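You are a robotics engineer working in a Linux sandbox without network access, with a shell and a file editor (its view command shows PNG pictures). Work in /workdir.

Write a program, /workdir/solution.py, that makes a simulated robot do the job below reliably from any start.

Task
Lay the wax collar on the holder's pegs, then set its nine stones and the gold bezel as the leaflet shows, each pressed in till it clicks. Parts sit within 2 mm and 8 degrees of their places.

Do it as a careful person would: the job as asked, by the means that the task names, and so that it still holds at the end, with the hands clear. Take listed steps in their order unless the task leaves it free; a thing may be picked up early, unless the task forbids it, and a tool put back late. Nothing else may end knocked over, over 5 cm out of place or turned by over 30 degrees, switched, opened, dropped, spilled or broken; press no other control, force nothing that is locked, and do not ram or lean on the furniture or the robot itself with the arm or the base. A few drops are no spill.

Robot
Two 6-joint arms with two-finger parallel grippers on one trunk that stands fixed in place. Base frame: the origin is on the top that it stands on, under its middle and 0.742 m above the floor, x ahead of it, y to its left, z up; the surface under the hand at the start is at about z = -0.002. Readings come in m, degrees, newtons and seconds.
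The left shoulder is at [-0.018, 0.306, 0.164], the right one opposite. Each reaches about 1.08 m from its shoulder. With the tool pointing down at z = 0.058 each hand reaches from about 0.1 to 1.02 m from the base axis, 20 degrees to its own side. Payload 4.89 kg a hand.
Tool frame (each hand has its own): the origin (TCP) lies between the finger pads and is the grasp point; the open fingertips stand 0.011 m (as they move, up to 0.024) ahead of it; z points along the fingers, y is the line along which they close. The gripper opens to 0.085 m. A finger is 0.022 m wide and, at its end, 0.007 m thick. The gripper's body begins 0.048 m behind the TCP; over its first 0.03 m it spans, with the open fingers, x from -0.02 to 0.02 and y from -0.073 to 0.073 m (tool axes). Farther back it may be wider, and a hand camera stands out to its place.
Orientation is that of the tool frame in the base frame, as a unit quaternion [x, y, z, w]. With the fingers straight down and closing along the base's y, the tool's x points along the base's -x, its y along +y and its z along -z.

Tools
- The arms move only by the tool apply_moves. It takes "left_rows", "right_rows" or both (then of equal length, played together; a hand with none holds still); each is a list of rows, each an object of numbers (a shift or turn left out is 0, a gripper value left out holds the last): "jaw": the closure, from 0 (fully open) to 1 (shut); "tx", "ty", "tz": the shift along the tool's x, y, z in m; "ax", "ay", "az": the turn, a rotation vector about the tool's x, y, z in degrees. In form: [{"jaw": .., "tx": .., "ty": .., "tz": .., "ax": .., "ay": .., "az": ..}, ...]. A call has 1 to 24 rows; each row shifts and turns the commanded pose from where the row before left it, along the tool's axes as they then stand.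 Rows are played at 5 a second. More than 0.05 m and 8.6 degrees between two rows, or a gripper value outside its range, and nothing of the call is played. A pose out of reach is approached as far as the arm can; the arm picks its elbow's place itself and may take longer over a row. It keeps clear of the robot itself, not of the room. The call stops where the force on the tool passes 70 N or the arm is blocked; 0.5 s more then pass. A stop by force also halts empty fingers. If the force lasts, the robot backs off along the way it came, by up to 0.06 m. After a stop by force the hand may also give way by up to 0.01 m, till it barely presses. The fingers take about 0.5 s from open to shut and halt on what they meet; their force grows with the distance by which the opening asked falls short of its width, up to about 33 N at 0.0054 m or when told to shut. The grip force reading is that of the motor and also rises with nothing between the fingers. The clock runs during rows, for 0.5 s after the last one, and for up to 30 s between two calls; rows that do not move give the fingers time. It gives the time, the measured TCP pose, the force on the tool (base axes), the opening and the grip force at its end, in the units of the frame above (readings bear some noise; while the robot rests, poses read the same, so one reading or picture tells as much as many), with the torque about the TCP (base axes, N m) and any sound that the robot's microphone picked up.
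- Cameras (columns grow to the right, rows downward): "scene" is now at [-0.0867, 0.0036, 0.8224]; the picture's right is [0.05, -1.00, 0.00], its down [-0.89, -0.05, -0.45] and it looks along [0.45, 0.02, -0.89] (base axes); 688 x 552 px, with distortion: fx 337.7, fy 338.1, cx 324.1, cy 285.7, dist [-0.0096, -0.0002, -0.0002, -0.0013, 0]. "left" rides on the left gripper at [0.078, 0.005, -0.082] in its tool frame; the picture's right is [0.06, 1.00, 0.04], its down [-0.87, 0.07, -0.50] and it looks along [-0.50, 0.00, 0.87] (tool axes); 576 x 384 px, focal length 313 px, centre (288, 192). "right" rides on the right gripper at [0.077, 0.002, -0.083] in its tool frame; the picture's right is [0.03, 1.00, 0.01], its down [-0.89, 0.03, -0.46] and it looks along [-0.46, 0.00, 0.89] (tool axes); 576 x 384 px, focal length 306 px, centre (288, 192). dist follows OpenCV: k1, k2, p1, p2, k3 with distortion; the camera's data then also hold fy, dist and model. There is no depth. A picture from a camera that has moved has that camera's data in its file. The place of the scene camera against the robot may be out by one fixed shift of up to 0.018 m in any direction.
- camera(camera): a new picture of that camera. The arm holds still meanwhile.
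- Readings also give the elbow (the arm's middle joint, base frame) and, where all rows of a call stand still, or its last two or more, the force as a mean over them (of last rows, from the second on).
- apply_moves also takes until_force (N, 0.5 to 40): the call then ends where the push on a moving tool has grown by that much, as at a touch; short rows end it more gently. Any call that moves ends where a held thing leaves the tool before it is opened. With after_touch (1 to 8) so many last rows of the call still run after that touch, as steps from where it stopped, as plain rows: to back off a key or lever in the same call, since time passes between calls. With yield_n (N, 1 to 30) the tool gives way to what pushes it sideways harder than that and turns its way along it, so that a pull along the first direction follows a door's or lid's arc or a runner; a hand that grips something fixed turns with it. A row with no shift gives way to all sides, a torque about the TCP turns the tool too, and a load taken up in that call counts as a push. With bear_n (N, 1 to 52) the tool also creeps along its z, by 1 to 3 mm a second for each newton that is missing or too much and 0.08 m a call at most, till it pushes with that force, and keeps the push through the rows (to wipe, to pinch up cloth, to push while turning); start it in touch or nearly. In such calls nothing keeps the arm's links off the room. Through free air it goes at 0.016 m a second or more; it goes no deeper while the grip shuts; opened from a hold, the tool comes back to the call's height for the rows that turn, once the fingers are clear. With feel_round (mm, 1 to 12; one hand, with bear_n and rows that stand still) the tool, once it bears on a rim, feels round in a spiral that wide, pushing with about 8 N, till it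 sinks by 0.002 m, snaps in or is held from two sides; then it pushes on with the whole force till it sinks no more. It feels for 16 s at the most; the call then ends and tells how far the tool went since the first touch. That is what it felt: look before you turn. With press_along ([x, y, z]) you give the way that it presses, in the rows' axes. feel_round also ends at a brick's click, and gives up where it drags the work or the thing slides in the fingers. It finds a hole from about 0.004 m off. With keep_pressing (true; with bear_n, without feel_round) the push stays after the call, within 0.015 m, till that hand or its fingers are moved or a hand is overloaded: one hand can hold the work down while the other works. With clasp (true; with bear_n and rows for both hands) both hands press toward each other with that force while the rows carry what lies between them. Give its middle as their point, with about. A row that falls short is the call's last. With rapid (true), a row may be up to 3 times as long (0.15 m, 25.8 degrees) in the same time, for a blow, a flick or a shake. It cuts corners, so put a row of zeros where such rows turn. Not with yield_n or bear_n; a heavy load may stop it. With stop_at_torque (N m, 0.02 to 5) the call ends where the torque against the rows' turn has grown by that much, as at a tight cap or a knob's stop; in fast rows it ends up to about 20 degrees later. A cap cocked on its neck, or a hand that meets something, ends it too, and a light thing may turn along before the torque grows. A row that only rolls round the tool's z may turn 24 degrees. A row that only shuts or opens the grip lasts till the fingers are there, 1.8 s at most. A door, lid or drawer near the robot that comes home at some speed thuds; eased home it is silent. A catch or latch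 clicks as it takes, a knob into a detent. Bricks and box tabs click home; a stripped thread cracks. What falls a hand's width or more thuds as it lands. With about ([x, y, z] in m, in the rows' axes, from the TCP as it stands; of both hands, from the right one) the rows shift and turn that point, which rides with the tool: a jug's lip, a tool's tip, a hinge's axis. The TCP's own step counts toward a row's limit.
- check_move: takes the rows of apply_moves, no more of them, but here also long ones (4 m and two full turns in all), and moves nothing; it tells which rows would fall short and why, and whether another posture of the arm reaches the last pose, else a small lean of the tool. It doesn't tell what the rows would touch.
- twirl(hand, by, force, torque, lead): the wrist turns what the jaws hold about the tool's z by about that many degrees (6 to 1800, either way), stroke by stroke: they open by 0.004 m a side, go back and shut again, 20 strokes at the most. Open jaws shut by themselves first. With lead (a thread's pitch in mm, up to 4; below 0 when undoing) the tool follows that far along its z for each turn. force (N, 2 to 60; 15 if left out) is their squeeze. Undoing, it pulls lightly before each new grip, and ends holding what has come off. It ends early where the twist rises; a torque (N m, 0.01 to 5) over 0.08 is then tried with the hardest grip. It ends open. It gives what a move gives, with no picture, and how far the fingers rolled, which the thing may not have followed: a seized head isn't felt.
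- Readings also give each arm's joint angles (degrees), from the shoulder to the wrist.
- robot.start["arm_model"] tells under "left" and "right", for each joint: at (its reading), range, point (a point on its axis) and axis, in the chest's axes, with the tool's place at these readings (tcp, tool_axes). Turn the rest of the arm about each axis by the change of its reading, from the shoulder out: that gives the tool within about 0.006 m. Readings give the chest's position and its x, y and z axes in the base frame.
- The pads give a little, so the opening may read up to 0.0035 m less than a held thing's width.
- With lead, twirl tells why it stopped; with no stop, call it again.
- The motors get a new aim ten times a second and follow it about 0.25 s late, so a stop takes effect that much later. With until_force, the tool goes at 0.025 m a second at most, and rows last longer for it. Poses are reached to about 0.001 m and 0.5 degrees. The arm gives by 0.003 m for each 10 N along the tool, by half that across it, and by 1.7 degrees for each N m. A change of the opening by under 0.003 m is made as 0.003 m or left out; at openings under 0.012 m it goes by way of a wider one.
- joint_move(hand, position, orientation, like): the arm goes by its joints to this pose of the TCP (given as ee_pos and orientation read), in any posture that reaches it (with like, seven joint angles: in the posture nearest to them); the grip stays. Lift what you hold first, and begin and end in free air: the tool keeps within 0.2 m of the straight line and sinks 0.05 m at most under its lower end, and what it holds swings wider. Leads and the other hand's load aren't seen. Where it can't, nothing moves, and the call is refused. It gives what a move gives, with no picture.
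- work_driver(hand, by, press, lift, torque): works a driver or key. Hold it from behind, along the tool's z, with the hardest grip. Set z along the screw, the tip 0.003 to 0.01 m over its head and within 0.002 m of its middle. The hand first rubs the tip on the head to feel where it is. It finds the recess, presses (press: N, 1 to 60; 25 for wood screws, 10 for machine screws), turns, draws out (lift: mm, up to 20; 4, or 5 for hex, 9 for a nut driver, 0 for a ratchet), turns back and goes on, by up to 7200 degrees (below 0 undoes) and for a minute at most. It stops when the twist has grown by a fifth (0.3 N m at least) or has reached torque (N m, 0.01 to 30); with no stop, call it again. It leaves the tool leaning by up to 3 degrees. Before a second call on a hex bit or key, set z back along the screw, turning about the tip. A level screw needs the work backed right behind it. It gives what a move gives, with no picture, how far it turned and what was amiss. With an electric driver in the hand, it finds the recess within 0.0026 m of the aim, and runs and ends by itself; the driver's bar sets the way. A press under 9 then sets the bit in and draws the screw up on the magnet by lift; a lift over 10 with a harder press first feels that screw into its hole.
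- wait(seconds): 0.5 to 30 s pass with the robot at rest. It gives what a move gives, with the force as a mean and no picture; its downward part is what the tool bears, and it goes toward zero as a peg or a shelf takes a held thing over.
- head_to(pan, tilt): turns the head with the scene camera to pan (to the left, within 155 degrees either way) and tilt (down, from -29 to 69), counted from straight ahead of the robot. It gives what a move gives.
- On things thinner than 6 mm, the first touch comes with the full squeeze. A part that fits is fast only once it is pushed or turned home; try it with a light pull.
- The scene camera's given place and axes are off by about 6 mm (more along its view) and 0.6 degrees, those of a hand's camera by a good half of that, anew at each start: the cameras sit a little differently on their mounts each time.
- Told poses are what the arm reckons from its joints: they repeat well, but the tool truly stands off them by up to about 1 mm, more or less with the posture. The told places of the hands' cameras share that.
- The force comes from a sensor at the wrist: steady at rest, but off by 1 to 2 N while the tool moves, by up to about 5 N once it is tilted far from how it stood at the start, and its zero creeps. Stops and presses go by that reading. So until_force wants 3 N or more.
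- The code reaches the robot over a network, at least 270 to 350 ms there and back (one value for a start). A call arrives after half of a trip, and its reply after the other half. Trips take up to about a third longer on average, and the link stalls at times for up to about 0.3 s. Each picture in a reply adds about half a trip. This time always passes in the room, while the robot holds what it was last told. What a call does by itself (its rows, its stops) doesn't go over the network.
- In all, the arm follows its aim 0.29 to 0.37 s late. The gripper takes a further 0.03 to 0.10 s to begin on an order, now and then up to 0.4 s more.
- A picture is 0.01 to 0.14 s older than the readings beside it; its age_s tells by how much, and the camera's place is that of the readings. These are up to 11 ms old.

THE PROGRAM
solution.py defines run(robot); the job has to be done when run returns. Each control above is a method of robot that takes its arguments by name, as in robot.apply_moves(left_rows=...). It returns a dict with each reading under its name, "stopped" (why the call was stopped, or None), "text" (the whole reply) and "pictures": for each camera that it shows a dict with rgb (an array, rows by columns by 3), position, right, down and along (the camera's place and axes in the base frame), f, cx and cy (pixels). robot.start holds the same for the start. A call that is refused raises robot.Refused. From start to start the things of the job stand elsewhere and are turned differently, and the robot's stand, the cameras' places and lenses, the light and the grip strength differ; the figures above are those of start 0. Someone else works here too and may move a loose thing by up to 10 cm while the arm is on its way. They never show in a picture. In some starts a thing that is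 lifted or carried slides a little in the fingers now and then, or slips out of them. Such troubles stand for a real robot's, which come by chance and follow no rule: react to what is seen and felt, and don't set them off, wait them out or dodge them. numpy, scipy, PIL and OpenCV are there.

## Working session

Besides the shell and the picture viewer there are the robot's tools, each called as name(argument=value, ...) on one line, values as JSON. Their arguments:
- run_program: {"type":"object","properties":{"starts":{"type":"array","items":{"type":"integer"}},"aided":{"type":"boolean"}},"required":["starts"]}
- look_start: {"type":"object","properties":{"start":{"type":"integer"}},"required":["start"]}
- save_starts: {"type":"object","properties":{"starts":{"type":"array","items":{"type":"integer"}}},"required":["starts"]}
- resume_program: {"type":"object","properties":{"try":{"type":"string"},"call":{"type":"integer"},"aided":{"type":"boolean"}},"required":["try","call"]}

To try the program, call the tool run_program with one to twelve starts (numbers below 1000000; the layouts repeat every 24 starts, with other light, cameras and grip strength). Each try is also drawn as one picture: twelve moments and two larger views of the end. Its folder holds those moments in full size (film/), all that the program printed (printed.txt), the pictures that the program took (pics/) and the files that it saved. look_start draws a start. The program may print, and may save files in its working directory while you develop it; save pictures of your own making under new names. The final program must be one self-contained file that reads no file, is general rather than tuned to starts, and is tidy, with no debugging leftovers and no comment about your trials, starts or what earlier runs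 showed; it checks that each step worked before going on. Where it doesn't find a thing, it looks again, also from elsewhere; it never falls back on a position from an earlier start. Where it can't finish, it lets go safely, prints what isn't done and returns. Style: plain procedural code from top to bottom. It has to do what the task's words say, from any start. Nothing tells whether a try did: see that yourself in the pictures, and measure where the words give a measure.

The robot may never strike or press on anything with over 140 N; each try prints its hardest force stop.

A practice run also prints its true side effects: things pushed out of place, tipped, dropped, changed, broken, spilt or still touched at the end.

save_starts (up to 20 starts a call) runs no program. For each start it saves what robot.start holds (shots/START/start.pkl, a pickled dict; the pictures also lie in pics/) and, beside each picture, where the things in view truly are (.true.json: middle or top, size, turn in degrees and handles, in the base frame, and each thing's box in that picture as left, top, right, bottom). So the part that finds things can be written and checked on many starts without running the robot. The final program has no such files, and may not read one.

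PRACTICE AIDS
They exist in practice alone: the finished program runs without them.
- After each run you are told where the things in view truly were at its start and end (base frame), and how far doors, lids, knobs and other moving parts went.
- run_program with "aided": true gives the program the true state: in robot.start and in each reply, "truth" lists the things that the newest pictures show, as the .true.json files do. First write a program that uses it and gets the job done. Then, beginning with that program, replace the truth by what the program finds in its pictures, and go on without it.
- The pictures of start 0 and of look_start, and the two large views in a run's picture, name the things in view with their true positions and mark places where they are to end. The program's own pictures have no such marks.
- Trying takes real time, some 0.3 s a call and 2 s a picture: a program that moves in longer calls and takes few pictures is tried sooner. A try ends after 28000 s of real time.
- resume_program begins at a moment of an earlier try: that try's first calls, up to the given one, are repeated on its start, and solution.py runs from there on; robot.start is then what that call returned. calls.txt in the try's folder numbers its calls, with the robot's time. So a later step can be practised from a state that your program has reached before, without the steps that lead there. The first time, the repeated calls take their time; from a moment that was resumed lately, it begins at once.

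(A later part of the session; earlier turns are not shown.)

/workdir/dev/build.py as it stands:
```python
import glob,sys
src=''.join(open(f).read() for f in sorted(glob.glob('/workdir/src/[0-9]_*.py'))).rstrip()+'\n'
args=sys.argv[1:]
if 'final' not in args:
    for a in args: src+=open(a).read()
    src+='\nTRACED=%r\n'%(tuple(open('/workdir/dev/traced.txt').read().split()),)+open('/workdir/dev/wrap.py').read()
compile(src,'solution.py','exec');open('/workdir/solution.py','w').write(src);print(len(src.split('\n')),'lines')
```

run_program(starts=[0,2,10,11,15,22,3,7], aided=true)

```text
start 0: the program ran to its end; ended at 1422 s after 698 calls; force stops 0; side effects: none; picture: runs/027_start0/film.png
truly, at the start (base frame, m): wax collar model middle [0.194, 0.22, 0.015], turned -87.0 degrees; large oval stone middle [0.338, -0.301, 0.01], turned 32.0 degrees; square stone middle [0.198, -0.231, 0.003], turned -154.0 degrees; square stone middle [0.449, -0.284, 0.003], turned -54.0 degrees; small oval stone middle [0.209, -0.11, 0.003], turned 107.0 degrees; small oval stone middle [0.128, -0.207, 0.003], turned -35.0 degrees; round stone middle [0.421, -0.243, 0.003], turned -153.0 degrees; small round stone middle [0.429, -0.12, 0.003], turned -3.0 degrees; beaded bezel middle [0.564, -0.302, 0.002], turned 96.0 degrees; leaflet middle [0.527, 0.138, 0.13], turned -97.0 degrees; shellac jar middle [0.619, -0.39, 0.049], turned -99.0 degrees; stone sorting board middle [0.318, -0.275, 0.001], turned -84.0 degrees
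truly, at the end (base frame, m): wax collar model middle [0.303, 0.012, 0.029], turned -89.0 degrees; large oval stone middle [0.207, 0.008, 0.004], turned -65.0 degrees; square stone middle [0.198, -0.231, 0.003], turned -154.0 degrees; square stone middle [0.187, 0.01, 0.003], turned -138.0 degrees; small oval stone middle [0.29, -0.042, 0.035], turned 91.0 degrees; small oval stone middle [0.128, -0.206, 0.003], turned -35.0 degrees; round stone middle [0.236, -0.052, 0.005], turned -8.0 degrees; round stone middle [0.142, 0.012, 0.003], turned 32.0 degrees; small round stone middle [0.152, 0.107, 0.004], turned -53.0 degrees; small round stone middle [0.328, -0.07, 0.035], turned 52.0 degrees; beaded bezel middle [0.271, 0.011, 0.034], turned 90.0 degrees
large oval stone 119 true tilt 0 seen 0 z 5.3
large oval stone 144 true tilt 0 seen 0 z -1.9
large oval stone 170 true tilt 0 seen 0 z -1.9
large oval stone 196 true tilt 0 seen 0 z -2.0
gold bezel 214 true tilt 0 seen 0 z -1.6
gold bezel 240 true tilt 16 seen 16 z 2.7
gold bezel 263 true tilt 24 seen 24 z 4.5
gold bezel 293 true tilt 180 seen 0 z -0.9
square stone 327 true tilt 0 seen 0 z -1.6
square stone 352 true tilt 0 seen 0 z -1.5
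square stone 368 true tilt 0 seen 0 z -1.6
square stone 384 true tilt 0 seen 0 z -1.6
small oval stone 400 true tilt 0 seen 0 z -1.7
small oval stone 430 true tilt 0 seen 0 z -1.4
small oval stone 455 true tilt 138 seen 38 z 1.0
small oval stone 481 true tilt 0 seen 0 z -2.1
round stone 508 true tilt 0 seen 0 z -1.6
round stone 537 true tilt 0 seen 0 z -1.7
round stone 556 true tilt 90 seen 87 z 4.1
round stone 585 true tilt 90 seen 90 z 5.5
small round stone 591 true tilt 0 seen 0 z -1.6
small round stone 617 true tilt 90 seen 81 z 3.3
small round stone 646 true tilt 90 seen 90 z 4.0
small round stone 679 true tilt 0 seen 0 z -1.8
The collar is laid and all parts clicked in.
calls 699 pictures 110 snaps 2 clock 1421.4 cpu 52

start 2: the program ran to its end; ended at 1005 s after 474 calls; force stops 0; side effects: none; picture: runs/027_start2/film.png
truly, at the start (base frame, m): wax collar model middle [0.255, 0.443, 0.016], turned -120.0 degrees; large oval stone middle [0.443, 0.055, 0.005], turned 143.0 degrees; square stone middle [0.16, 0.199, 0.004], turned 8.0 degrees; square stone middle [0.1, -0.252, 0.004], turned -35.0 degrees; small oval stone middle [0.173, -0.007, 0.004], turned 6.0 degrees; small oval stone middle [0.173, -0.139, 0.004], turned 109.0 degrees; round stone middle [0.332, -0.011, 0.004], turned 166.0 degrees; round stone middle [0.267, -0.254, 0.004], turned 88.0 degrees; small round stone middle [0.416, -0.161, 0.004], turned -95.0 degrees; small round stone middle [0.317, -0.061, 0.01], turned 40.0 degrees; beaded bezel middle [0.109, 0.048, 0.003], turned 120.0 degrees; leaflet middle [0.584, 0.214, 0.135], turned -88.0 degrees; stone paper carton middle [0.598, 0.648, 0.034], turned -128.0 degrees; model rest middle [0.246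, 0.443, 0.006], turned -102.0 degrees; shellac jar middle [0.622, -0.339, 0.047], turned -152.0 degrees; stone sorting board middle [0.312, -0.139, 0.002], turned -97.0 degrees
truly, at the end (base frame, m): wax collar model middle [0.283, 0.134, 0.031], turned -89.0 degrees; large oval stone middle [0.25, 0.133, 0.038], turned 92.0 degrees; square stone middle [0.256, 0.102, 0.037], turned -89.0 degrees; square stone middle [0.256, 0.164, 0.037], turned 1.0 degrees; small oval stone middle [0.268, 0.188, 0.037], turned 91.0 degrees; round stone middle [0.286, 0.206, 0.037], turned 155.0 degrees; small round stone middle [0.307, 0.218, 0.037], turned -58.0 degrees; beaded bezel middle [0.25, 0.133, 0.036], turned 91.0 degrees
The collar is laid and all parts clicked in.
calls 475 pictures 81 snaps 10 clock 1005.2 cpu 51

start 10: the program ran to its end; ended at 806 s after 378 calls; force stops 0; side effects: none; picture: runs/027_start10/film.png
truly, at the start (base frame, m): wax collar model middle [0.238, 0.4, 0.016], turned -102.0 degrees; large oval stone middle [0.138, 0.124, 0.005], turned -38.0 degrees; square stone middle [0.074, 0.101, 0.005], turned 157.0 degrees; square stone middle [0.162, 0.178, 0.005], turned -164.0 degrees; small oval stone middle [0.176, 0.255, 0.005], turned -37.0 degrees; small oval stone middle [0.346, -0.121, 0.005], turned -140.0 degrees; round stone middle [0.336, -0.299, 0.005], turned -20.0 degrees; round stone middle [0.396, 0.08, 0.005], turned -58.0 degrees; small round stone middle [0.115, 0.009, 0.005], turned -76.0 degrees; small round stone middle [0.379, 0.128, 0.005], turned 1.0 degrees; beaded bezel middle [0.112, -0.114, 0.003], turned 42.0 degrees; leaflet middle [0.558, 0.105, 0.14], turned -92.0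 degrees; stone paper carton middle [0.622, 0.642, 0.036], turned -55.0 degrees; model rest middle [0.235, 0.406, 0.006], turned -115.0 degrees; stone sorting board middle [0.271, -0.197, 0.002], turned -135.0 degrees; shellac jar middle [0.568, -0.359, 0.049], turned -152.0 degrees
truly, at the end (base frame, m): wax collar model middle [0.27, 0.137, 0.032], turned -94.0 degrees; large oval stone middle [0.138, 0.124, 0.005], turned -38.0 degrees; square stone middle [0.074, 0.101, 0.005], turned 157.0 degrees; square stone middle [0.162, 0.178, 0.005], turned -164.0 degrees; small oval stone middle [0.176, 0.255, 0.005], turned -37.0 degrees; small oval stone middle [0.346, -0.121, 0.005], turned -140.0 degrees; round stone middle [0.396, 0.08, 0.005], turned -58.0 degrees; small round stone middle [0.115, 0.009, 0.005], turned -76.0 degrees; small round stone middle [0.379, 0.128, 0.005], turned 1.0 degrees; beaded bezel middle [0.112, -0.114, 0.003], turned 42.0 degrees
Stopped: the collar does not sit on the pegs
Not done: wax collar, large oval stone, gold bezel, square stone, square stone, small oval stone, small oval stone, round stone, round stone, small round stone, small round stone
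calls 379 pictures 67 snaps 0 clock 805.6 cpu 50

start 11: the program ran to its end; ended at 879 s after 416 calls; force stops 1, the hardest at 70 N; side effects: none; picture: runs/027_start11/film.png
truly, at the start (base frame, m): wax collar model middle [0.15, 0.21, 0.016], turned -96.0 degrees; large oval stone middle [0.464, -0.355, 0.005], turned -93.0 degrees; square stone middle [0.309, -0.27, 0.01], turned -132.0 degrees; square stone middle [0.126, -0.018, 0.004], turned -44.0 degrees; small oval stone middle [0.387, -0.1, 0.004], turned -59.0 degrees; round stone middle [0.373, -0.351, 0.007], turned 19.0 degrees; round stone middle [0.396, -0.023, 0.004], turned -64.0 degrees; small round stone middle [0.49, -0.18, 0.004], turned -140.0 degrees; beaded bezel middle [0.173, -0.068, 0.003], turned 104.0 degrees; leaflet middle [0.552, 0.075, 0.134], turned -82.0 degrees; shellac jar middle [0.623, -0.362, 0.051], turned -40.0 degrees; talc jar middle [0.662, -0.701, 0.051], turned -52.0 degrees; rubber pad middle [0.437, -0.822, 0.013], turned -73.0 degrees; wooden block middle [0.437, -0.822, 0.004], turned -73.0 degrees; stone sorting board middle [0.299, -0.253, 0.002], turned -90.0 degrees
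truly, at the end (base frame, m): wax collar model middle [0.294, 0.016, 0.031], turned -87.0 degrees; large oval stone middle [0.262, 0.014, 0.037], turned -86.0 degrees; square stone middle [0.269, -0.016, 0.037], turned -87.0 degrees; square stone middle [0.266, 0.045, 0.037], turned -87.0 degrees; small oval stone middle [0.283, -0.039, 0.037], turned -88.0 degrees; small oval stone middle [0.277, 0.069, 0.037], turned 92.0 degrees; round stone middle [0.301, -0.056, 0.037], turned 39.0 degrees; round stone middle [0.294, 0.088, 0.037], turned -25.0 degrees; small round stone middle [0.322, -0.066, 0.037], turned -65.0 degrees; small round stone middle [0.314, 0.101, 0.037], turned 144.0 degrees; beaded bezel middle [0.262, 0.014, 0.035], turned 93.0 degrees
The collar is laid and all parts clicked in.
calls 417 pictures 72 snaps 10 clock 878.8 cpu 41

start 15: the program ran to its end; ended at 765 s after 387 calls; force stops 0; side effects: none; picture: runs/027_start15/film.png
truly, at the start (base frame, m): square stone middle [0.359, -0.372, 0.011], turned 35.0 degrees; square stone middle [0.458, -0.241, 0.005], turned 126.0 degrees; small oval stone middle [0.335, -0.235, 0.006], turned -74.0 degrees; small oval stone middle [0.464, -0.3, 0.011], turned -100.0 degrees; round stone middle [0.339, -0.536, 0.005], turned 36.0 degrees; round stone middle [0.403, -0.366, 0.011], turned 113.0 degrees; small round stone middle [0.331, -0.376, 0.011], turned -180.0 degrees; small round stone middle [0.281, -0.258, 0.005], turned -106.0 degrees; beaded bezel middle [0.48, -0.505, 0.004], turned 87.0 degrees; leaflet middle [0.508, 0.056, 0.127], turned -81.0 degrees; shellac jar middle [0.682, -0.52, 0.053], turned -139.0 degrees; talc jar middle [0.694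, -0.792, 0.053], turned -60.0 degrees; stone sorting board middle [0.401, -0.367, 0.003], turned -92.0 degrees; rubber pad middle [0.445, -0.916, 0.016], turned -92.0 degrees
truly, at the end (base frame, m): wax collar model middle [0.324, -0.085, 0.032], turned -85.0 degrees; large oval stone middle [0.292, -0.087, 0.038], turned 95.0 degrees; square stone middle [0.295, -0.056, 0.038], turned 4.0 degrees; square stone middle [0.3, -0.118, 0.038], turned 95.0 degrees; small oval stone middle [0.306, -0.031, 0.038], turned 91.0 degrees; small oval stone middle [0.314, -0.14, 0.038], turned -87.0 degrees; round stone middle [0.322, -0.012, 0.038], turned -44.0 degrees; round stone middle [0.334, -0.157, 0.038], turned 141.0 degrees; small round stone middle [0.355, -0.167, 0.038], turned -107.0 degrees; small round stone middle [0.342, 0.001, 0.038], turned -65.0 degrees; beaded bezel middle [0.292, -0.087, 0.036], turned -85.0 degrees
The collar is laid and all parts clicked in.
calls 388 pictures 69 snaps 10 clock 764.3 cpu 40

start 22: the program ran to its end; ended at 924 s after 441 calls; force stops 0; side effects: none; picture: runs/027_start22/film.png
truly, at the start (base frame, m): wax collar model middle [0.282, 0.279, 0.012], turned -86.0 degrees; large oval stone middle [0.22, -0.322, 0.0], turned 42.0 degrees; square stone middle [0.405, -0.293, 0.005], turned -27.0 degrees; square stone middle [0.251, -0.176, 0.0], turned -99.0 degrees; small oval stone middle [0.32, 0.124, 0.0], turned -158.0 degrees; small oval stone middle [0.397, -0.447, 0.0], turned -12.0 degrees; round stone middle [0.254, -0.245, 0.0], turned -68.0 degrees; round stone middle [0.439, -0.161, 0.0], turned 139.0 degrees; small round stone middle [0.43, -0.003, 0.0], turned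 -128.0 degrees; small round stone middle [0.448, -0.35, 0.005], turned 179.0 degrees; beaded bezel middle [0.244, -0.381, -0.002], turned 22.0 degrees; leaflet middle [0.558, 0.103, 0.138], turned -84.0 degrees; shellac jar middle [0.751, -0.421, 0.046], turned -135.0 degrees; stone sorting board middle [0.407, -0.316, -0.003], turned -87.0 degrees
truly, at the end (base frame, m): wax collar model middle [0.333, -0.047, 0.026], turned -83.0 degrees; large oval stone middle [0.22, -0.322, 0.0], turned 42.0 degrees; square stone middle [0.405, -0.293, 0.005], turned -27.0 degrees; square stone middle [0.251, -0.176, 0.0], turned -99.0 degrees; small oval stone middle [0.32, 0.124, 0.0], turned -158.0 degrees; small oval stone middle [0.397, -0.447, 0.0], turned -12.0 degrees; round stone middle [0.254, -0.245, 0.0], turned -68.0 degrees; round stone middle [0.439, -0.161, 0.0], turned 139.0 degrees; small round stone middle [0.43, -0.003, 0.0], turned -128.0 degrees; small round stone middle [0.448, -0.35, 0.005], turned 179.0 degrees; beaded bezel middle [0.244, -0.381, -0.002], turned 22.0 degrees
Stopped: the collar does not sit on the pegs
Not done: wax collar, large oval stone, gold bezel, square stone, square stone, small oval stone, small oval stone, round stone, round stone, small round stone, small round stone
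calls 442 pictures 68 snaps 0 clock 924.1 cpu 50

start 3: the program ran to its end; ended at 824 s after 413 calls; force stops 0; side effects: none; picture: runs/027_start3/film.png
truly, at the start (base frame, m): wax collar model middle [0.321, 0.326, 0.016], turned 110.0 degrees; large oval stone middle [0.351, 0.044, 0.005], turned 155.0 degrees; square stone middle [0.321, -0.126, 0.004], turned -178.0 degrees; square stone middle [0.31, -0.273, 0.011], turned 92.0 degrees; small oval stone middle [0.359, -0.123, 0.004], turned 11.0 degrees; round stone middle [0.246, -0.189, 0.011], turned -161.0 degrees; round stone middle [0.366, -0.298, 0.004], turned 145.0 degrees; small round stone middle [0.304, -0.056, 0.004], turned 98.0 degrees; small round stone middle [0.013, -0.25, 0.004], turned -10.0 degrees; beaded bezel middle [0.103, 0.049, 0.003], turned 80.0 degrees; shellac jar middle [0.583, -0.364, 0.046], turned -148.0 degrees; leaflet middle [0.523, -0.061, 0.142], turned -89.0 degrees; talc jar middle [0.576, -0.766, 0.046], turned -68.0 degrees; model rest middle [0.303, 0.302, 0.006], turned -58.0 degrees
truly, at the end (base frame, m): wax collar model middle [0.214, 0.005, 0.031], turned -88.0 degrees; large oval stone middle [0.182, 0.004, 0.037], turned -89.0 degrees; square stone middle [0.189, -0.026, 0.037], turned 93.0 degrees; square stone middle [0.186, 0.035, 0.037], turned 92.0 degrees; small oval stone middle [0.198, 0.059, 0.037], turned -86.0 degrees; small oval stone middle [0.202, -0.049, 0.037], turned 92.0 degrees; round stone middle [0.221, -0.066, 0.037], turned -106.0 degrees; round stone middle [0.215, 0.077, 0.037], turned 124.0 degrees; small round stone middle [0.235, 0.089, 0.037], turned 121.0 degrees; small round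 stone middle [0.242, -0.077, 0.037], turned 61.0 degrees; beaded bezel middle [0.182, 0.004, 0.035], turned 94.0 degrees
The collar is laid and all parts clicked in.
calls 414 pictures 72 snaps 10 clock 823.6 cpu 42

start 7: the program ran to its end; ended at 846 s after 419 calls; force stops 0; side effects: none; picture: runs/027_start7/film.png
truly, at the start (base frame, m): wax collar model middle [0.284, 0.33, 0.008], turned -65.0 degrees; large oval stone middle [0.078, 0.042, -0.002], turned 146.0 degrees; square stone middle [0.123, 0.118, -0.003], turned -150.0 degrees; square stone middle [0.249, -0.391, -0.003], turned -151.0 degrees; small oval stone middle [0.393, 0.174, -0.003], turned 33.0 degrees; small oval stone middle [0.124, -0.026, -0.003], turned -49.0 degrees; round stone middle [0.311, -0.145, -0.003], turned 121.0 degrees; round stone middle [0.169, -0.049, -0.003], turned -152.0 degrees; small round stone middle [0.333, -0.38, -0.003], turned 116.0 degrees; small round stone middle [0.291, -0.073, -0.003], turned 2.0 degrees; beaded bezel middle [0.138, -0.164, 0.001], turned -58.0 degrees; shellac jar middle [0.555, -0.369, 0.039], turned -137.0 degrees; leaflet middle [0.516, 0.017, 0.134], turned -96.0 degrees; model rest middle [0.28, 0.328, -0.002], turned -70.0 degrees; stone paper carton middle [0.583, 0.554, 0.029], turned -49.0 degrees
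truly, at the end (base frame, m): wax collar model middle [0.237, 0.073, 0.024], turned -96.0 degrees; large oval stone middle [0.204, 0.077, 0.031], turned -97.0 degrees; square stone middle [0.206, 0.044, 0.03], turned -96.0 degrees; square stone middle [0.213, 0.108, 0.03], turned -97.0 degrees; small oval stone middle [0.229, 0.13, 0.03], turned 83.0 degrees; round stone middle [0.249, 0.146, 0.03], turned 163.0 degrees; small round stone middle [0.272, 0.156, 0.03], turned 176.0 degrees; beaded bezel middle [0.204, 0.077, 0.029], turned -97.0 degrees
The collar is laid and all parts clicked in.
calls 420 pictures 77 snaps 10 clock 845.9 cpu 42
```

```bash
cd /workdir/dev && python build.py && ls /workdir /workdir/dev && wc -l /workdir/src/*.py && python dig.py '027*'
```

```text
1403 lines
/workdir:
dev
pics
runs
shots
solution.py
src
start0
view

/workdir/dev:
b1.py
ba.pkl
ba.py
ba2.py
ba3.pkl
ba3.py
ba4.pkl
ba4.py
ba5.py
ba6.py
ba7.py
base.py
build.py
c1.py
c2.py
c3.py
dig.py
e1.py
e2.py
e3.py
e4.py
ed.py
eh.py
geo.py
h1.py
h2.py
h3.py
h4.py
h4a.txt
h4b.txt
h5.py
h6.py
k1.py
lib.py
m1.pkl
m1.py
m2.py
m3.pkl
m3.py
m4.py
mont.py
r1.py
show.py
stack0.0015.npy
stack0.npy
sv.py
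t1.py
t2.py
t3.py
t4.py
t5.py
t6.py
t7.py
t8.py
tilts.py
traced.txt
wrap.py
x1.py
x2.py
x3.py
  127 /workdir/src/1_head.py
  127 /workdir/src/2_arm.py
  128 /workdir/src/3_move.py
  249 /workdir/src/4_see.py
  152 /workdir/src/5_fit.py
  196 /workdir/src/6_look.py
  372 /workdir/src/7_job.py
 1351 total
== /workdir/runs/027_start0
113 large oval 0.00 [R f.89 take<-5.8 -0.0 15.7>t5 .91 h-2.7 PUTDOWN h2.5 [R f.97 take<-6.8 -0.0 15.5>t4 .80 h-1.2 PUTDOWN h0.3 [R f.97 take<-6.4 -0.0 15.4>t4 .80 h-1.4 PUTDOWN h0.7 [R f.98 take<0.2 -0.0 27.8> .89 h-4.0 seat-FAIL X !LOST206
208 gold bezel 0.00 [R f.92 take<-6.8 0.0 15.0>t4 .83 h-2.2 PUTDOWN h0.3 [R f.86/T15 take<-7.6 -0.0 16.0>t19 .58 h-5.8 PUTDOWN h2.4 [R f.86/T23 take<-7.7 -0.0 15.7>t19 .54 h-7.5 PUTDOWN h15.8 !STOP276 [- [R f.90 take<0.2 0.0 27.4> .94 h-5.2 seat .99 h3.3 FEEL p24 p34 top h0.1 p34 p52
320 square 20.20 [R f.95 take<-6.7 -0.0 16.4>t4 .95 h-1.1 PUTDOWN h0.4 [R f.88 take-FAIL .83 h10.2 [R f.93 take-FAIL .91 h10.4 [R f.98 take-FAIL .81 h3.5
393 small oval 37.45 [R f.95 take<-6.9 -0.0 16.4>t5 .80 h-1.2 PUTDOWN h10.8 [- [R f.95 take<-6.4 0.0 16.5>t4 .56 h-1.6 PUTDOWN h11.0 [R f.88/T37 take<-8.8 -0.0 17.3>t37 .64 h-3.2 PUTDOWN h9.2 [R f.94 take<-0.3 -0.0 28.3> .85 h-3.8 seat .81 h2.0 p24 *SNAP
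499 round 53.70 [L f.92 take<-6.1 0.0 16.3>t5 .66 h-1.2 PUTDOWN XX !LOST523 [- [L f.87 take<-3.8 0.0 16.3>t15 .60 h0.5 PUTDOWN X !LOST548 *THUD [L f.92/T87 take<-9.3 -0.0 19.2>t67 .70 h-0.7 PUTDOWN h9.1 [- [L f.87/T90 take-FAIL
585 small round 68.8 [L f.94 take<-6.4 0.0 16.5>t5 .87 h-1.4 PUTDOWN h1.4 [L f.88/T81 take<-10.5 -0.0 20.3>t80 .90 h-2.2 PUTDOWN X h8.7 [L f.89/T89 take<-10.6 -0.0 21.2>t89 .89 h-2.1 PUTDOWN h9.0 [- [R f.94 take<0.4 0.0 28.9> .92 h-4.4 seat .94 h1.9 p24 *SNAP
== /workdir/runs/027_start2
75 lay_coll < locr .87 .87 takel .91 h-1.9 light locr .86 .86 X taker .85 h-0.5 light carryr .49 h8.3 locr .81 .81 taker .86 h-1.6 light carryr .91 h-0.2 locr .82 .82 taker .92 h-1.5 light carryr .91 h-0.7 locr .83 .83 taker .91 h-1.7 light carryr .89 h-0.5 locr .83 .83
400 round -53.70 [L f.91 take<0.7 0.0 27.8> .78 h-4.7 seat .78 h2.5 FEEL *SNAP
== /workdir/runs/027_start3
213 small oval 37.45 [L f.92 take<-0.2 0.0 27.8> .72 h-3.7 seat SLID1.9 .75 h4.0 FEEL *SNAP
238 small oval -37.4 [L f.96 take<0.7 0.0 28.0>t12 .88 h-1.5 PUTDOWN h0.0 [L f.92 take<0.6 -0.0 28.5> .70 h-4.2 seat .88 h3.8 FEEL *SNAP
312 round -53.70 [L X f.94 take<-0.0 0.0 28.5> .88 h-4.1 seat .75 h2.3 p24 *SNAP
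337 small round 68.8 [R f.88 take<6.7 -0.0 27.6>t24 .87 h-1.8 PUTDOWN h0.1 [R f.86 take<-0.1 -0.0 28.3> .93 h-4.3 seat .73 h3.4 FEEL *SNAP
== /workdir/runs/027_start7
110 large oval 0.00 [L f.84 take<0.9 -0.0 28.7>t12 .74 h-2.3 PUTDOWN h-0.3 [L f.88 take<0.1 -0.0 27.5> .80 h-4.0 seat .85 h0.4 *SNAP
205 square -20.20 [L f.92 take-FAIL .00 [- [L f.97 take<6.9 -0.0 27.8>t25 .94 h-2.5 PUTDOWN h-0.1 [L f.92 take<0.2 0.0 28.0> .84 h-4.5 seat .77 h1.7 p24 *SNAP
391 small round -68. [R f.92 take<-0.2 0.0 28.5> .96 h-3.5 seat .93 h2.5 FEEL *SNAP
== /workdir/runs/027_start10

== /workdir/runs/027_start11
131 gold bezel 0.00 [R f.83 take<0.2 0.0 27.5> .96 h-5.3 seat .79 h1.8 p24 p34 top h1.0 p34 p52 !STOP162 *SNAP
263 round 53.70 [L f.88/T36 take<-8.6 -0.0 24.5>t37 .83 h-3.8 PUTDOWN h1.2 [L f.96 take<0.3 -0.0 28.0> .67 h-4.2 seat .88 h2.2 p24 *SNAP
311 round -53.70 [L f.88 take<-0.4 0.0 28.2> .64 h-3.6 seat .88 h3.4 FEEL *SNAP
364 small round -68. [L f.85 take<1.7 -0.0 28.5>t12 .96 h-1.6 PUTDOWN h0.1 [L f.88 take<0.2 -0.0 28.2> .83 h-4.5 seat .95 h3.4 FEEL *SNAP
== /workdir/runs/027_start15
135 gold bezel 0.00 [R f.82 take<-0.4 0.0 27.6> .67 h-5.7 seat .76 h2.2 p24 p34 top h1.7 p34 p52 *SNAP
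239 small oval -37.4 [R f.84/T84 take<-11.0 -0.0 20.0>t84 .83 h-2.3 PUTDOWN h-0.6 [R f.91 take<-0.2 0.0 28.8> .85 h-4.0 seat .95 h1.9 p24 *SNAP
312 round -53.70 [R f.96 take<-0.1 0.0 28.1> .92 h-4.4 seat .87 h3.4 FEEL *SNAP
== /workdir/runs/027_start22
```

```bash
cd /workdir/src && cat 1_head.py 7_job.py
```

```text
"""Lays the wax collar on the holder's pegs, then sets its nine stones and the gold bezel.

Lengths are in mm and angles in degrees. A pose is a 4 x 4 matrix in the base frame.
One hand works at a time, while the other is parked high up.
"""
from itertools import islice

import cv2
import numpy as np
from scipy import ndimage
from scipy.spatial.transform import Rotation

# The robot. The left arm is the mirror image of the right one.
SIDE = {'left': -1, 'right': 1}
OTHER = {'left': 'right', 'right': 'left'}
HUB = np.array([60.0, -420.0, 164.0])
UPPER_ARM, FOREARM, WRIST_ASIDE, WRIST_OUT, HAND_LENGTH = 425.0, 392.0, 134.0, 100.0, 242.0
PARKED = np.array([55.0, 260.0, 700.0, 0.0, 0.0, 55.0])
FULL_OPENING = 85.3
UP = np.array([0.0, 0.0, 1.0])
CARRY_HEIGHT = 90.0
OWN_WIDTH = 530.0

# The work at its usual size; all of it is scaled together by the size that the holder is seen to have.
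# Holder and collar have their origin at the arc's centre, on their top face, and y toward the open side.
ARC_RADIUS = 88.5
BED_INNER, BED_OUTER, BED_ANGLE, BED_HEIGHT = 78.4, 98.45, 86.0, 10.5
BOARD_MIDDLE, BOARD_HALF, BOARD_HEIGHT, BOARD_ROUNDING = np.array([0, -53.4]), np.array([111.6, 62.8]), 16.8, 3.0
TAB_MIDDLE, TAB_HALF = (122.0, -65.5), 13.0
PEGS = np.array([[-87.43, -13.7, 0.0], [87.43, -13.7, 0.0]])
COLLAR_THICKNESS, COLLAR_ANGLE, EYELET_RADIUS, RIM_HEIGHT = 3.9, 75.0, 6.8, 3.3

# A part has its origin under its middle. 'repeat' is the turn after which it looks the same (0: round).
PARTS = {
    'large oval stone': dict(half=(9.0, 12.3), wall=7.8, dome=3.8, repeat=180, hue=(0.38, -0.75)),
    'gold bezel': dict(half=(14.05, 17.3), wall=7.7, dome=0.0, repeat=180, hue=(0.08, -0.30)),
    'square stone': dict(half=(6.8, 6.8), wall=7.3, dome=3.0, repeat=90, hue=(0.70, 0.06)),
    'small oval stone': dict(half=(5.85, 8.15), wall=7.7, dome=2.6, repeat=180, hue=(0.30, 0.57)),
    'round stone': dict(half=(6.3, 6.3), wall=7.7, dome=2.7, repeat=0, hue=(-0.56, 0.27)),
    'small round stone': dict(half=(5.4, 5.4), wall=7.7, dome=2.5, repeat=0, hue=None),
}

# The leaflet's steps: each part, and the angle of its seat along the collar.
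STEPS = [('large oval stone', 0.0), ('gold bezel', 0.0),
         ('square stone', 20.2), ('square stone', -20.2),
         ('small oval stone', 37.45), ('small oval stone', -37.45),
         ('round stone', 53.7), ('round stone', -53.7),
         ('small round stone', 68.8), ('small round stone', -68.8)]

BODY = {}   # the robot, its last reading, and for each hand its aim, load and camera corrections
ROOM = {}   # what has been seen at this start


# ---------------------------------------------------------------- geometry

def turn(x=0.0, y=0.0, z=0.0):
    """The rotation matrix of a rotation vector."""
    return cv2.Rodrigues(np.radians([x, y, z]))[0]


def pose(place=(0, 0, 0), axes=np.eye(3)):
    result = np.eye(4)
    result[:3, :3], result[:3, 3] = axes, place
    return result


def step_pose(step):
    """The pose made of a shift and a rotation vector."""
    return pose(step[:3], turn(*step[3:6]))


def inverse(frame):
    return pose(-frame[:3, 3] @ frame[:3, :3], frame[:3, :3].T)


def step_between(first, second):
    """The shift and the rotation vector that lead from one pose to another, in the axes of the first."""
    change = inverse(first) @ second
    return np.r_[change[:3, 3], Rotation.from_matrix(change[:3, :3]).as_rotvec(degrees=True)]


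def apply(frame, points):
    return np.asarray(points, float) @ frame[:3, :3].T + frame[:3, 3]


def raised(frame, by):
    return pose(by * UP) @ frame


def pointing_down(yaw, pitch=0.0):
    """Tool axes. At yaw 0 the camera is on the robot's side; pitch leans the wrist away from the camera."""
    return turn(z=yaw) @ np.diag([-1.0, 1.0, -1.0]) @ turn(y=pitch)


def yaw_of(frame):
    return np.degrees(np.arctan2(-frame[0, 1], frame[1, 1]))


def tilt_of(frame):
    return np.degrees(np.arccos(np.clip(frame[2, 2], -1, 1)))


def wrapped(angle, period=360.0):
    return (angle + period / 2) % period - period / 2


def length(vectors):
    return np.linalg.norm(vectors, axis=-1)


def unit(vectors):
    return vectors / np.maximum(length(vectors), 1e-9)[..., None]


def radial(angles):
    """The outward directions at these angles along the arc of holder or collar."""
    angles = np.radians(angles)
    return np.stack([np.sin(angles), -np.cos(angles), 0 * angles], axis=-1)


def straight(first, second, stride=40.0, twist=7.5):
    """The poses along a straight way, without the first."""
    step = step_between(first, second)
    count = int(max(length(step[:3]) / stride, length(step[3:]) / twist)) + 1
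    return [first @ step_pose(step * (k + 1) / count) for k in range(count)]


# ---------------------------------------------------------------- the collar

def lower_until_touch(hand, goal, beyond, force=3):
    """Lowers the tool slowly to a pose and so far beyond it. Gives how far above that pose it ends."""
    glide(hand, raised(goal, -beyond), 1.5, until_force=force)
    return tool_now(hand)[2, 3] - goal[2, 3]


def let_go(hand, by=6.0):
    open_to(hand, opening_now(hand) + by)
    BODY['load'] = []
    glide(hand, raised(BODY['aim'][hand], 30), 8.0)


def collar_place(hand):
    return raised(ROOM['holder'][hand], COLLAR_THICKNESS * ROOM['scale'])


def collar_points(collar):
    return [apply(collar, COLLAR_EDGES[0][::4] * ROOM['scale'])]


def collar_moves(collar):
    """Yields ways to move the collar, the best first: the hand, the collar's pose in it, its width there, its goal.

    It is carried by its middle. Where no hand gets at that, it is first drawn a little away from the robot.
    """
    for angle in sorted(range(-64, 65, 8), key=abs):
        width = (2 * collar_half_width(abs(angle) - 5) + 1.7) * ROOM['scale']
        for hand in (BODY['working'], OTHER[BODY['working']]):
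            place = collar_place(hand) if abs(angle) < 20 else pose((25, 0, 0)) @ collar
            for yaw in (angle, angle + 180):
                grip = inverse(pose((ARC_RADIUS - 0.5) * ROOM['scale'] * radial(angle) + 19 * UP, pointing_down(yaw)))
                tools = [raised(end @ inverse(grip), lift) for end in (collar, place) for lift in (0, 60)]
                if all(fits(hand, tool, width + 8, room=-2) for tool in tools):
                    yield hand, grip, width, place


def grip_lightly(hand, width):
    """Closes the fingers a little further each time till they just bear, since a firm grip dents the wax."""
    for squeeze in np.arange(0.0, 2.6, 0.25):
        open_to(hand, width - squeeze)
        if reading(hand, 'gripper_force') > 1.2:
            return True
        open_to(hand, width + 4)
    return False


def take_collar(hand, collar, grip, width):
    """From just above it, makes sure that the collar is still there and grips it. Tells whether it is held."""
    goal = collar @ inverse(grip)
    if not glide(hand, raised(goal, 8), 8.0):
        return False
    fit = fit_outline([take_view(hand)], collar_outline, collar, (0.5, 0.5, 0.5, 0.2, 0.2, 0.2), (4, 3, 2, 2))
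    if fit['match'] < 0.35 or lower_until_touch(hand, goal, 2) > 2.5:
        return False
    glide(hand, raised(BODY['aim'][hand], 1))
    return grip_lightly(hand, width)


def carry_collar(hand, grip):
    """Lowers the held collar over the pegs. Gives the pose in which it is likely to lie now."""
    pivot = inverse(grip)[:3, 3] * (1, 1, 0)
    BODY['load'] = collar_points(grip)
    glide(hand, raised(BODY['aim'][hand], 16), 3.0)
    for _ in range(4):
        arrived = travel(hand, raised(collar_place(hand) @ inverse(grip), 20), stride=20.0)
        fit = fit_outline([take_view(hand)], collar_outline, tool_now(hand) @ grip, (0.6, 0.6, 0.4, 2, 2, 1), pivot=pivot)
        if reading(hand, 'gripper_force') < 0.6 and fit['match'] < 0.4:
            break
        if arrived:
            if fit['match'] > 0.4:
                grip = inverse(tool_now(hand)) @ fit['pose']
            goal = collar_place(hand) @ inverse(grip)
            glide(hand, raised(goal, 14), 5.0)
            lower_until_touch(hand, goal, 0.5)
            break
    else:
        lower_until_touch(hand, BODY['aim'][hand], tool_now(hand)[2, 3] - ROOM['table'])
    collar = tool_now(hand) @ grip
    return pose(np.minimum(collar[:3, 3], (np.inf, np.inf, collar_place(hand)[2, 3])), turn(z=yaw_of(collar)))


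def move_collar(collar):
    """Moves the collar in the first way that the robot can. Gives the pose in which it is likely to lie now."""
    for hand, grip, width, place in collar_moves(collar):
        use_hand(hand)
        open_to(hand, width + 7)
        goal = collar @ inverse(grip)
        if travel(hand, raised(goal, 25), [raised(goal, -2)]):
            if take_collar(hand, collar, grip, width):
                grip = inverse(tool_now(hand)) @ collar
                if np.allclose(place, collar_place(hand)):
                    collar = carry_collar(hand, grip)
                else:
                    glide(hand, place @ inverse(grip), 2.0, until_force=5)
                    collar = tool_now(hand) @ grip
            let_go(hand, 8.0)
            break
    return collar


def lay_collar(rough):
    """Lays the collar on the pegs, again if a look shows that it doesn't sit. Gives its pose on the holder."""
    for attempt in range(12):
        hand = next(collar_moves(rough), [BODY['working']])[0]
        collar = locate_collar(hand, rough)
        if collar is None:
            spotted = spot_collar(sweep(attempt))
            rough = rough if spotted is None else spotted
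            continue
        marks = np.vstack([PEGS, ARC_RADIUS * radial(0)]) * ROOM['scale']
        off = inverse(collar_place(hand)) @ collar
        if length(apply(off, marks) - marks).max() < 1.6:
            return pose(off[:3, 3] * (1, 1, 0), turn(z=yaw_of(off)))
        rough = move_collar(collar)
    raise RuntimeError('the collar does not sit on the pegs')


# ---------------------------------------------------------------- the stones and the bezel

def holding(hand):
    return opening_now(hand) > 5 and reading(hand, 'gripper_force') > 5


def width_across(name, grip):
    """The width between the fingers of a part that has this pose in the tool frame."""
    return np.ptp(apply(grip, part_corners(name) * ROOM['scale'])[:, 1])


def lowest_of(name, lying):
    return apply(lying, part_corners(name) * ROOM['scale'])[:, 2].min()


def ready_to_set(name, grip):
    """Whether a part that is held so can be set with the fingers clear of its rim and its neighbours."""
    lengthwise = abs(grip[1, 1]) > 0.9 or name != 'small oval stone'
    return lengthwise and tilt_of(grip) > 170 and abs(apply(grip, middle_of(name))[0]) < 4.5


def part_grips(hand, name, lying, above):
    """The tool poses in which a part can be taken, the best first.

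    A part that isn't upright is taken in a corner of the pads, its dome toward the camera,
    so that the hand can lean over and stand it on its foot.
    """
    middle = apply(lying, middle_of(name))
    ground = lowest_of(name, lying)
    if tilt_of(lying) < 5:
        yaws = yaw_of(lying) + np.arange(0, 360, 90 if PARTS[name]['repeat'] else 15)
        ways = [(yaw, pitch, shift, RIM_HEIGHT + 1.2) for yaw in yaws for pitch, shift in
                ((0, 0), (0, 3), (0, -3), (0, 7), (0, -7), (12, 0), (-12, 0), (25, -5), (-25, 5))]
    else:
        yaw = np.degrees(np.arctan2(-lying[1, 2], -lying[0, 2]))
        low = max(1.5, middle[2] - ground - 3)
        ways = [(yaw, 0, -6, low), (yaw, 20, -6, low), (yaw + 180, 0, 0, low), (yaw + 180, 20, -5, low)]
    grips = []
    for number, (yaw, pitch, shift, low) in enumerate(ways):
        tool = pose((*middle[:2], ground + low), pointing_down(yaw, pitch))
        width = width_across(name, inverse(tool) @ lying)
        tool = tool @ pose((-shift, 0, -fingertip(width)))
        if not all(fits(hand, raised(tool, lift), width + 7, room=-1) for lift in (0, 30, 60)):
            continue
        soles = np.array([[(x, sign * (width / 2 + y), fingertip(width)) for x in range(-12, 13, 2)]
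                          for y in range(3, 13) for sign in (1, -1)])
        hue, light, _ = colours_at(above, apply(tool, soles))
        clear = looks_bare(hue, light if ground > ROOM['table'] + 3 else 0 * light)
        gap = room_gap(hand, tool, np.vstack(finger_boxes(width + 7)))
        cost = (60 * min(1 - clear.mean(), 0.3) + 20 * np.exp(-gap / 1.5) + np.exp(-gap / 10) + abs(shift) / 2
                + abs(pitch) / 10 + abs(posture_of(hand, tool) - posture_of(hand, tool_now(hand)))[5] / 200
                + 8 * (not ready_to_set(name, inverse(tool) @ lying)) + 20 * number * (tilt_of(lying) >= 5))
        grips.append((cost, tool))
    return [tool for _, tool in sorted(grips, key=lambda grip: grip[0])]


def take_part(hand, name, lying, above):
    """Picks a part up, after feeling with the open fingers how high it lies. Gives its pose in the tool, or None."""
    for goal in part_grips(hand, name, lying, above)[:12]:
        grip = inverse(goal) @ lying
        width = width_across(name, grip)
        if abs(opening_now(hand) - width - 7) > 1.5:
            open_to(hand, width + 7)
        if travel(hand, raised(goal, 22), [raised(goal, -5)]):
            break
    else:
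        return None
    freedom = (0.4, 0.4, 0.2, 0, 0, 1.5 * bool(PARTS[name]['repeat']))
    fit = fit_outline([take_view(hand)], part_outline(name), lying, freedom, (4, 3, 2, 2))
    if fit['match'] < 0.45:
        return None
    lying, goal = fit['pose'], fit['pose'] @ inverse(grip)
    if glide(hand, raised(goal, 9), 8.0) and lower_until_touch(hand, goal, 8) < 2:
        soles = apply(tool_now(hand), [(x, 0, fingertip(opening_now(hand))) for x in (-11, 11)])
        error = soles[:, 2].min() - lowest_of(name, lying)
        lying = raised(lying, error * (abs(error) < 2))
        glide(hand, lying @ inverse(grip), 5.0)
        open_to(hand, 0)
        grip = inverse(tool_now(hand)) @ lying
        if abs(opening_now(hand) - width) < 3:
            glide(hand, raised(BODY['aim'][hand], 25), 8.0)
            return pose((0, -apply(grip, middle_of(name))[1], 0)) @ grip if holding(hand) else None
    let_go(hand)
    return None


def grip_as_seen(hand, name, grip):
    """The pose of the held part in the tool frame, put right if a picture shows that it has slid."""
    view = take_view(hand)
    fit = fit_outline([view], part_outline(name), view['tool'] @ grip, (2, 2), (10, 8, 6, 4, 3, 2, 2))
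    slide = (inverse(view['tool']) @ fit['pose'] - grip)[0, 3]
    return pose((slide, 0, 0)) @ grip if fit['match'] > 0.45 and abs(slide) > 1.0 else grip


def clicked():
    """Whether a click was heard, and nothing has come out again since."""
    return BODY['sounds'][-1:] == ['snap']


def push(hand, force):
    """Presses down with about this force from where the tool bears, and eases off. Tells whether it clicked.

    The arm gives under the load, upward and a little outward, so it is aimed that much the other way.
    """
    tool = tool_now(hand)
    outward = turn(z=SIDE[hand] * posture_of(hand, tool)[0])[:, 0]
    pressed, eased = (pose(-newtons * (0.36 * UP + 0.055 * outward)) @ tool for newtons in (force, 7))
    follow(hand, straight(BODY['aim'][hand], pressed, 2.0) + [pressed] * 4 + straight(pressed, eased, 3.0))
    BODY['aim'][hand] = tool_now(hand) if BODY['reading']['stopped'] else eased
    return clicked()


def feel_for_seat(hand, radius):
    play(hand, [{}] * 3, bear_n=20, feel_round=radius, press_along=(-tool_now(hand)[2, :3]).tolist())
    BODY['aim'][hand] = tool_now(hand)


def put_in_seat(hand, name, seat, angle, grip):
    """Brings the held part to its seat and presses it in. Tells whether it clicked or at least sank in."""
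    repeat = PARTS[name]['repeat']
    across = (0 if repeat else angle) - yaw_of(inverse(grip))
    turns = np.arange(0, 360, repeat) if repeat else across + np.array([0, 180, 25, -25, 205, 155])
    seats = [seat @ pose(axes=turn(z=yaw)) for yaw in turns]

    def effort(way):
        roll = posture_of(hand, way[1] @ inverse(grip))[5] - posture_of(hand, tool_now(hand))[5]
        return abs(wrapped(way[0] - across, 180)) + abs(roll) / 20

    def sunk():
        return tool_now(hand)[2, 3] - goal[2, 3] < RIM_HEIGHT - 0.9

    for _, seat in sorted(zip(turns, seats), key=effort):
        goal = seat @ inverse(grip)
        if fits(hand, raised(goal, 12), opening_now(hand) + 6, room=8):
            if any(holding(hand) and travel(hand, raised(goal, 18), [goal], 30.0) for _ in range(2)):
                break
    else:
        return False
    BODY['sounds'].append('start')
    for radius in (3, 4, 5):
        grip = grip_as_seen(hand, name, grip)
        goal = seat @ inverse(grip)
        if not (holding(hand) and ready_to_set(name, grip) and glide(hand, raised(goal, 7), 8.0)):
            return False
        height = lower_until_touch(hand, goal, 3)
        if holding(hand) and height < 6 and not sunk():
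            feel_for_seat(hand, radius)
        if holding(hand) and sunk() and not clicked():
            any(push(hand, force) for force in (24, 34))
        if clicked() or holding(hand) and sunk():
            return True
        glide(hand, raised(goal, 18), 5.0)
    return False


def press_home(hand, name, seat, angle):
    """Presses with the fingertips on a part that lies in its seat. Tells whether it clicks or is all the way in."""
    part = PARTS[name]
    opening = 0 if part['dome'] else (2 * part['half'][1] - 7) * ROOM['scale']
    open_to(hand, opening)
    top = seat[:3, 3] + ((part['wall'] + part['dome']) * ROOM['scale'] + fingertip(opening)) * UP
    goals = [pose(top, pointing_down(yaw_of(seat) + angle + yaw)) for yaw in (0, 180)]
    for goal in sorted(goals, key=lambda goal: length(step_between(tool_now(hand), goal)[3:])):
        if travel(hand, raised(goal, 9), [goal]):
            BODY['sounds'].append('start')
            if lower_until_touch(hand, goal, 3) < RIM_HEIGHT - 0.3:
                any(push(hand, force) for force in (34, 52))
            height = tool_now(hand)[2, 3] - goal[2, 3]
            glide(hand, raised(goal, 25), 8.0)
            return clicked() or abs(height) < 0.9
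    return False


def put_down(hand, name, grip):
    """Stands the held part on open table, leaning the hand as far as that needs. Gives the place."""
    pitch = np.degrees(np.arctan2(grip[0, 2], -grip[2, 2]))
    pitch = min(pitch, 60) if pitch > -35 else 60 * (pitch < -140)
    points = level(0)[::8, ::8].reshape(-1, 3)
    costs = length(points - ROOM['holder'][hand][:3, 3]) - 20 * np.minimum(map_value(ROOM['open'], points), 45)
    for place in points[np.argsort(costs)[:200:5]]:
        for turned in (0, 45, -45, 90, -90, 135, -135, 180):
            tool = pose(axes=pointing_down(yaw_of(tool_now(hand)) + turned, pitch))
            corners = apply(tool @ grip, part_corners(name) * ROOM['scale'])
            goal = pose(place - (*corners.mean(axis=0)[:2], corners[:, 2].min())) @ tool
            upright = pose(place + 25 * UP, pointing_down(0))
            if fits(hand, upright, 40, room=20) and fits(hand, goal, 40) and travel(hand, raised(goal, 12), [goal], 30.0):
                lower_until_touch(hand, goal, 5)
                let_go(hand, 8.0)
                return place + 5 * UP
            if not holding(hand):
                return resting_level(tool_now(hand)[:3, 3])
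    raise RuntimeError(f'there is no room to put the {name} down')


def seat_of(hand, angle):
    return collar_place(hand) @ ROOM['collar'] @ pose(ARC_RADIUS * ROOM['scale'] * radial(angle))


def set_part(name, angle):
    """Finds a part and sets it; takes it anew when it slips or isn't held well. Tells whether it is in."""
    for _ in range(10):
        found = find_part(name)
        if found is None:
            return False
        hand, lying, above = found
        seat = seat_of(hand, angle)
        grip = take_part(hand, name, lying, above)
        if grip is None:
            place = apply(lying, middle_of(name))
        elif ready_to_set(name, grip) and put_in_seat(hand, name, seat, angle, grip):
            let_go(hand, 5.0)
            place = apply(seat, middle_of(name))
            if clicked() or press_home(hand, name, seat, angle):
                ROOM['ruled out'][name].append(place)
                return True
        else:
            place = put_down(hand, name, grip) if holding(hand) else resting_level(tool_now(hand)[:3, 3])
        ROOM['sightings'][name].append((9.0, place))
    return False


# ---------------------------------------------------------------- the job

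def begin(robot):
    """Until the table has been seen, its far half counts as taken, and the arms keep within the robot's width."""
    BODY.clear()
    BODY.update(robot=robot, reading=robot.start, working='right', load=[], sounds=[], gains={}, camera={},
                mount={hand: np.eye(4) for hand in SIDE})
    BODY['aim'] = {hand: tool_now(hand) for hand in SIDE}
    ROOM.clear()
    ROOM.update({'table': -4.0, 'scale': 1.03, 'wall': OWN_WIDTH, 'leaflet': pose((380, 0, 0)), 'leaflet width': 2000.0,
                 'sightings': {name: [] for name in PARTS}, 'ruled out': {name: [] for name in PARTS}})
    for hand in SIDE:
        glide(hand, raised(tool_now(hand), 100), 40.0)


def run(robot):
    begin(robot)
    to_do = [('wax collar', 0.0)] + STEPS
    try:
        views, rough = survey()
        for hand in (BODY['working'], OTHER[BODY['working']]):
            views += measure_holder(hand)
        note_sightings(views, PARTS, MAP)
        ROOM['collar'] = lay_collar(rough)
        to_do.pop(0)
        while to_do and set_part(*to_do[0]):
            to_do.pop(0)
    except (RuntimeError, robot.Refused) as trouble:
        print('Stopped:', trouble)
    for hand in (BODY['working'], OTHER[BODY['working']]):
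        park(hand)
    print('Not done: ' + ', '.join(name for name, _ in to_do) if to_do else 'The collar is laid and all parts clicked in.')
```

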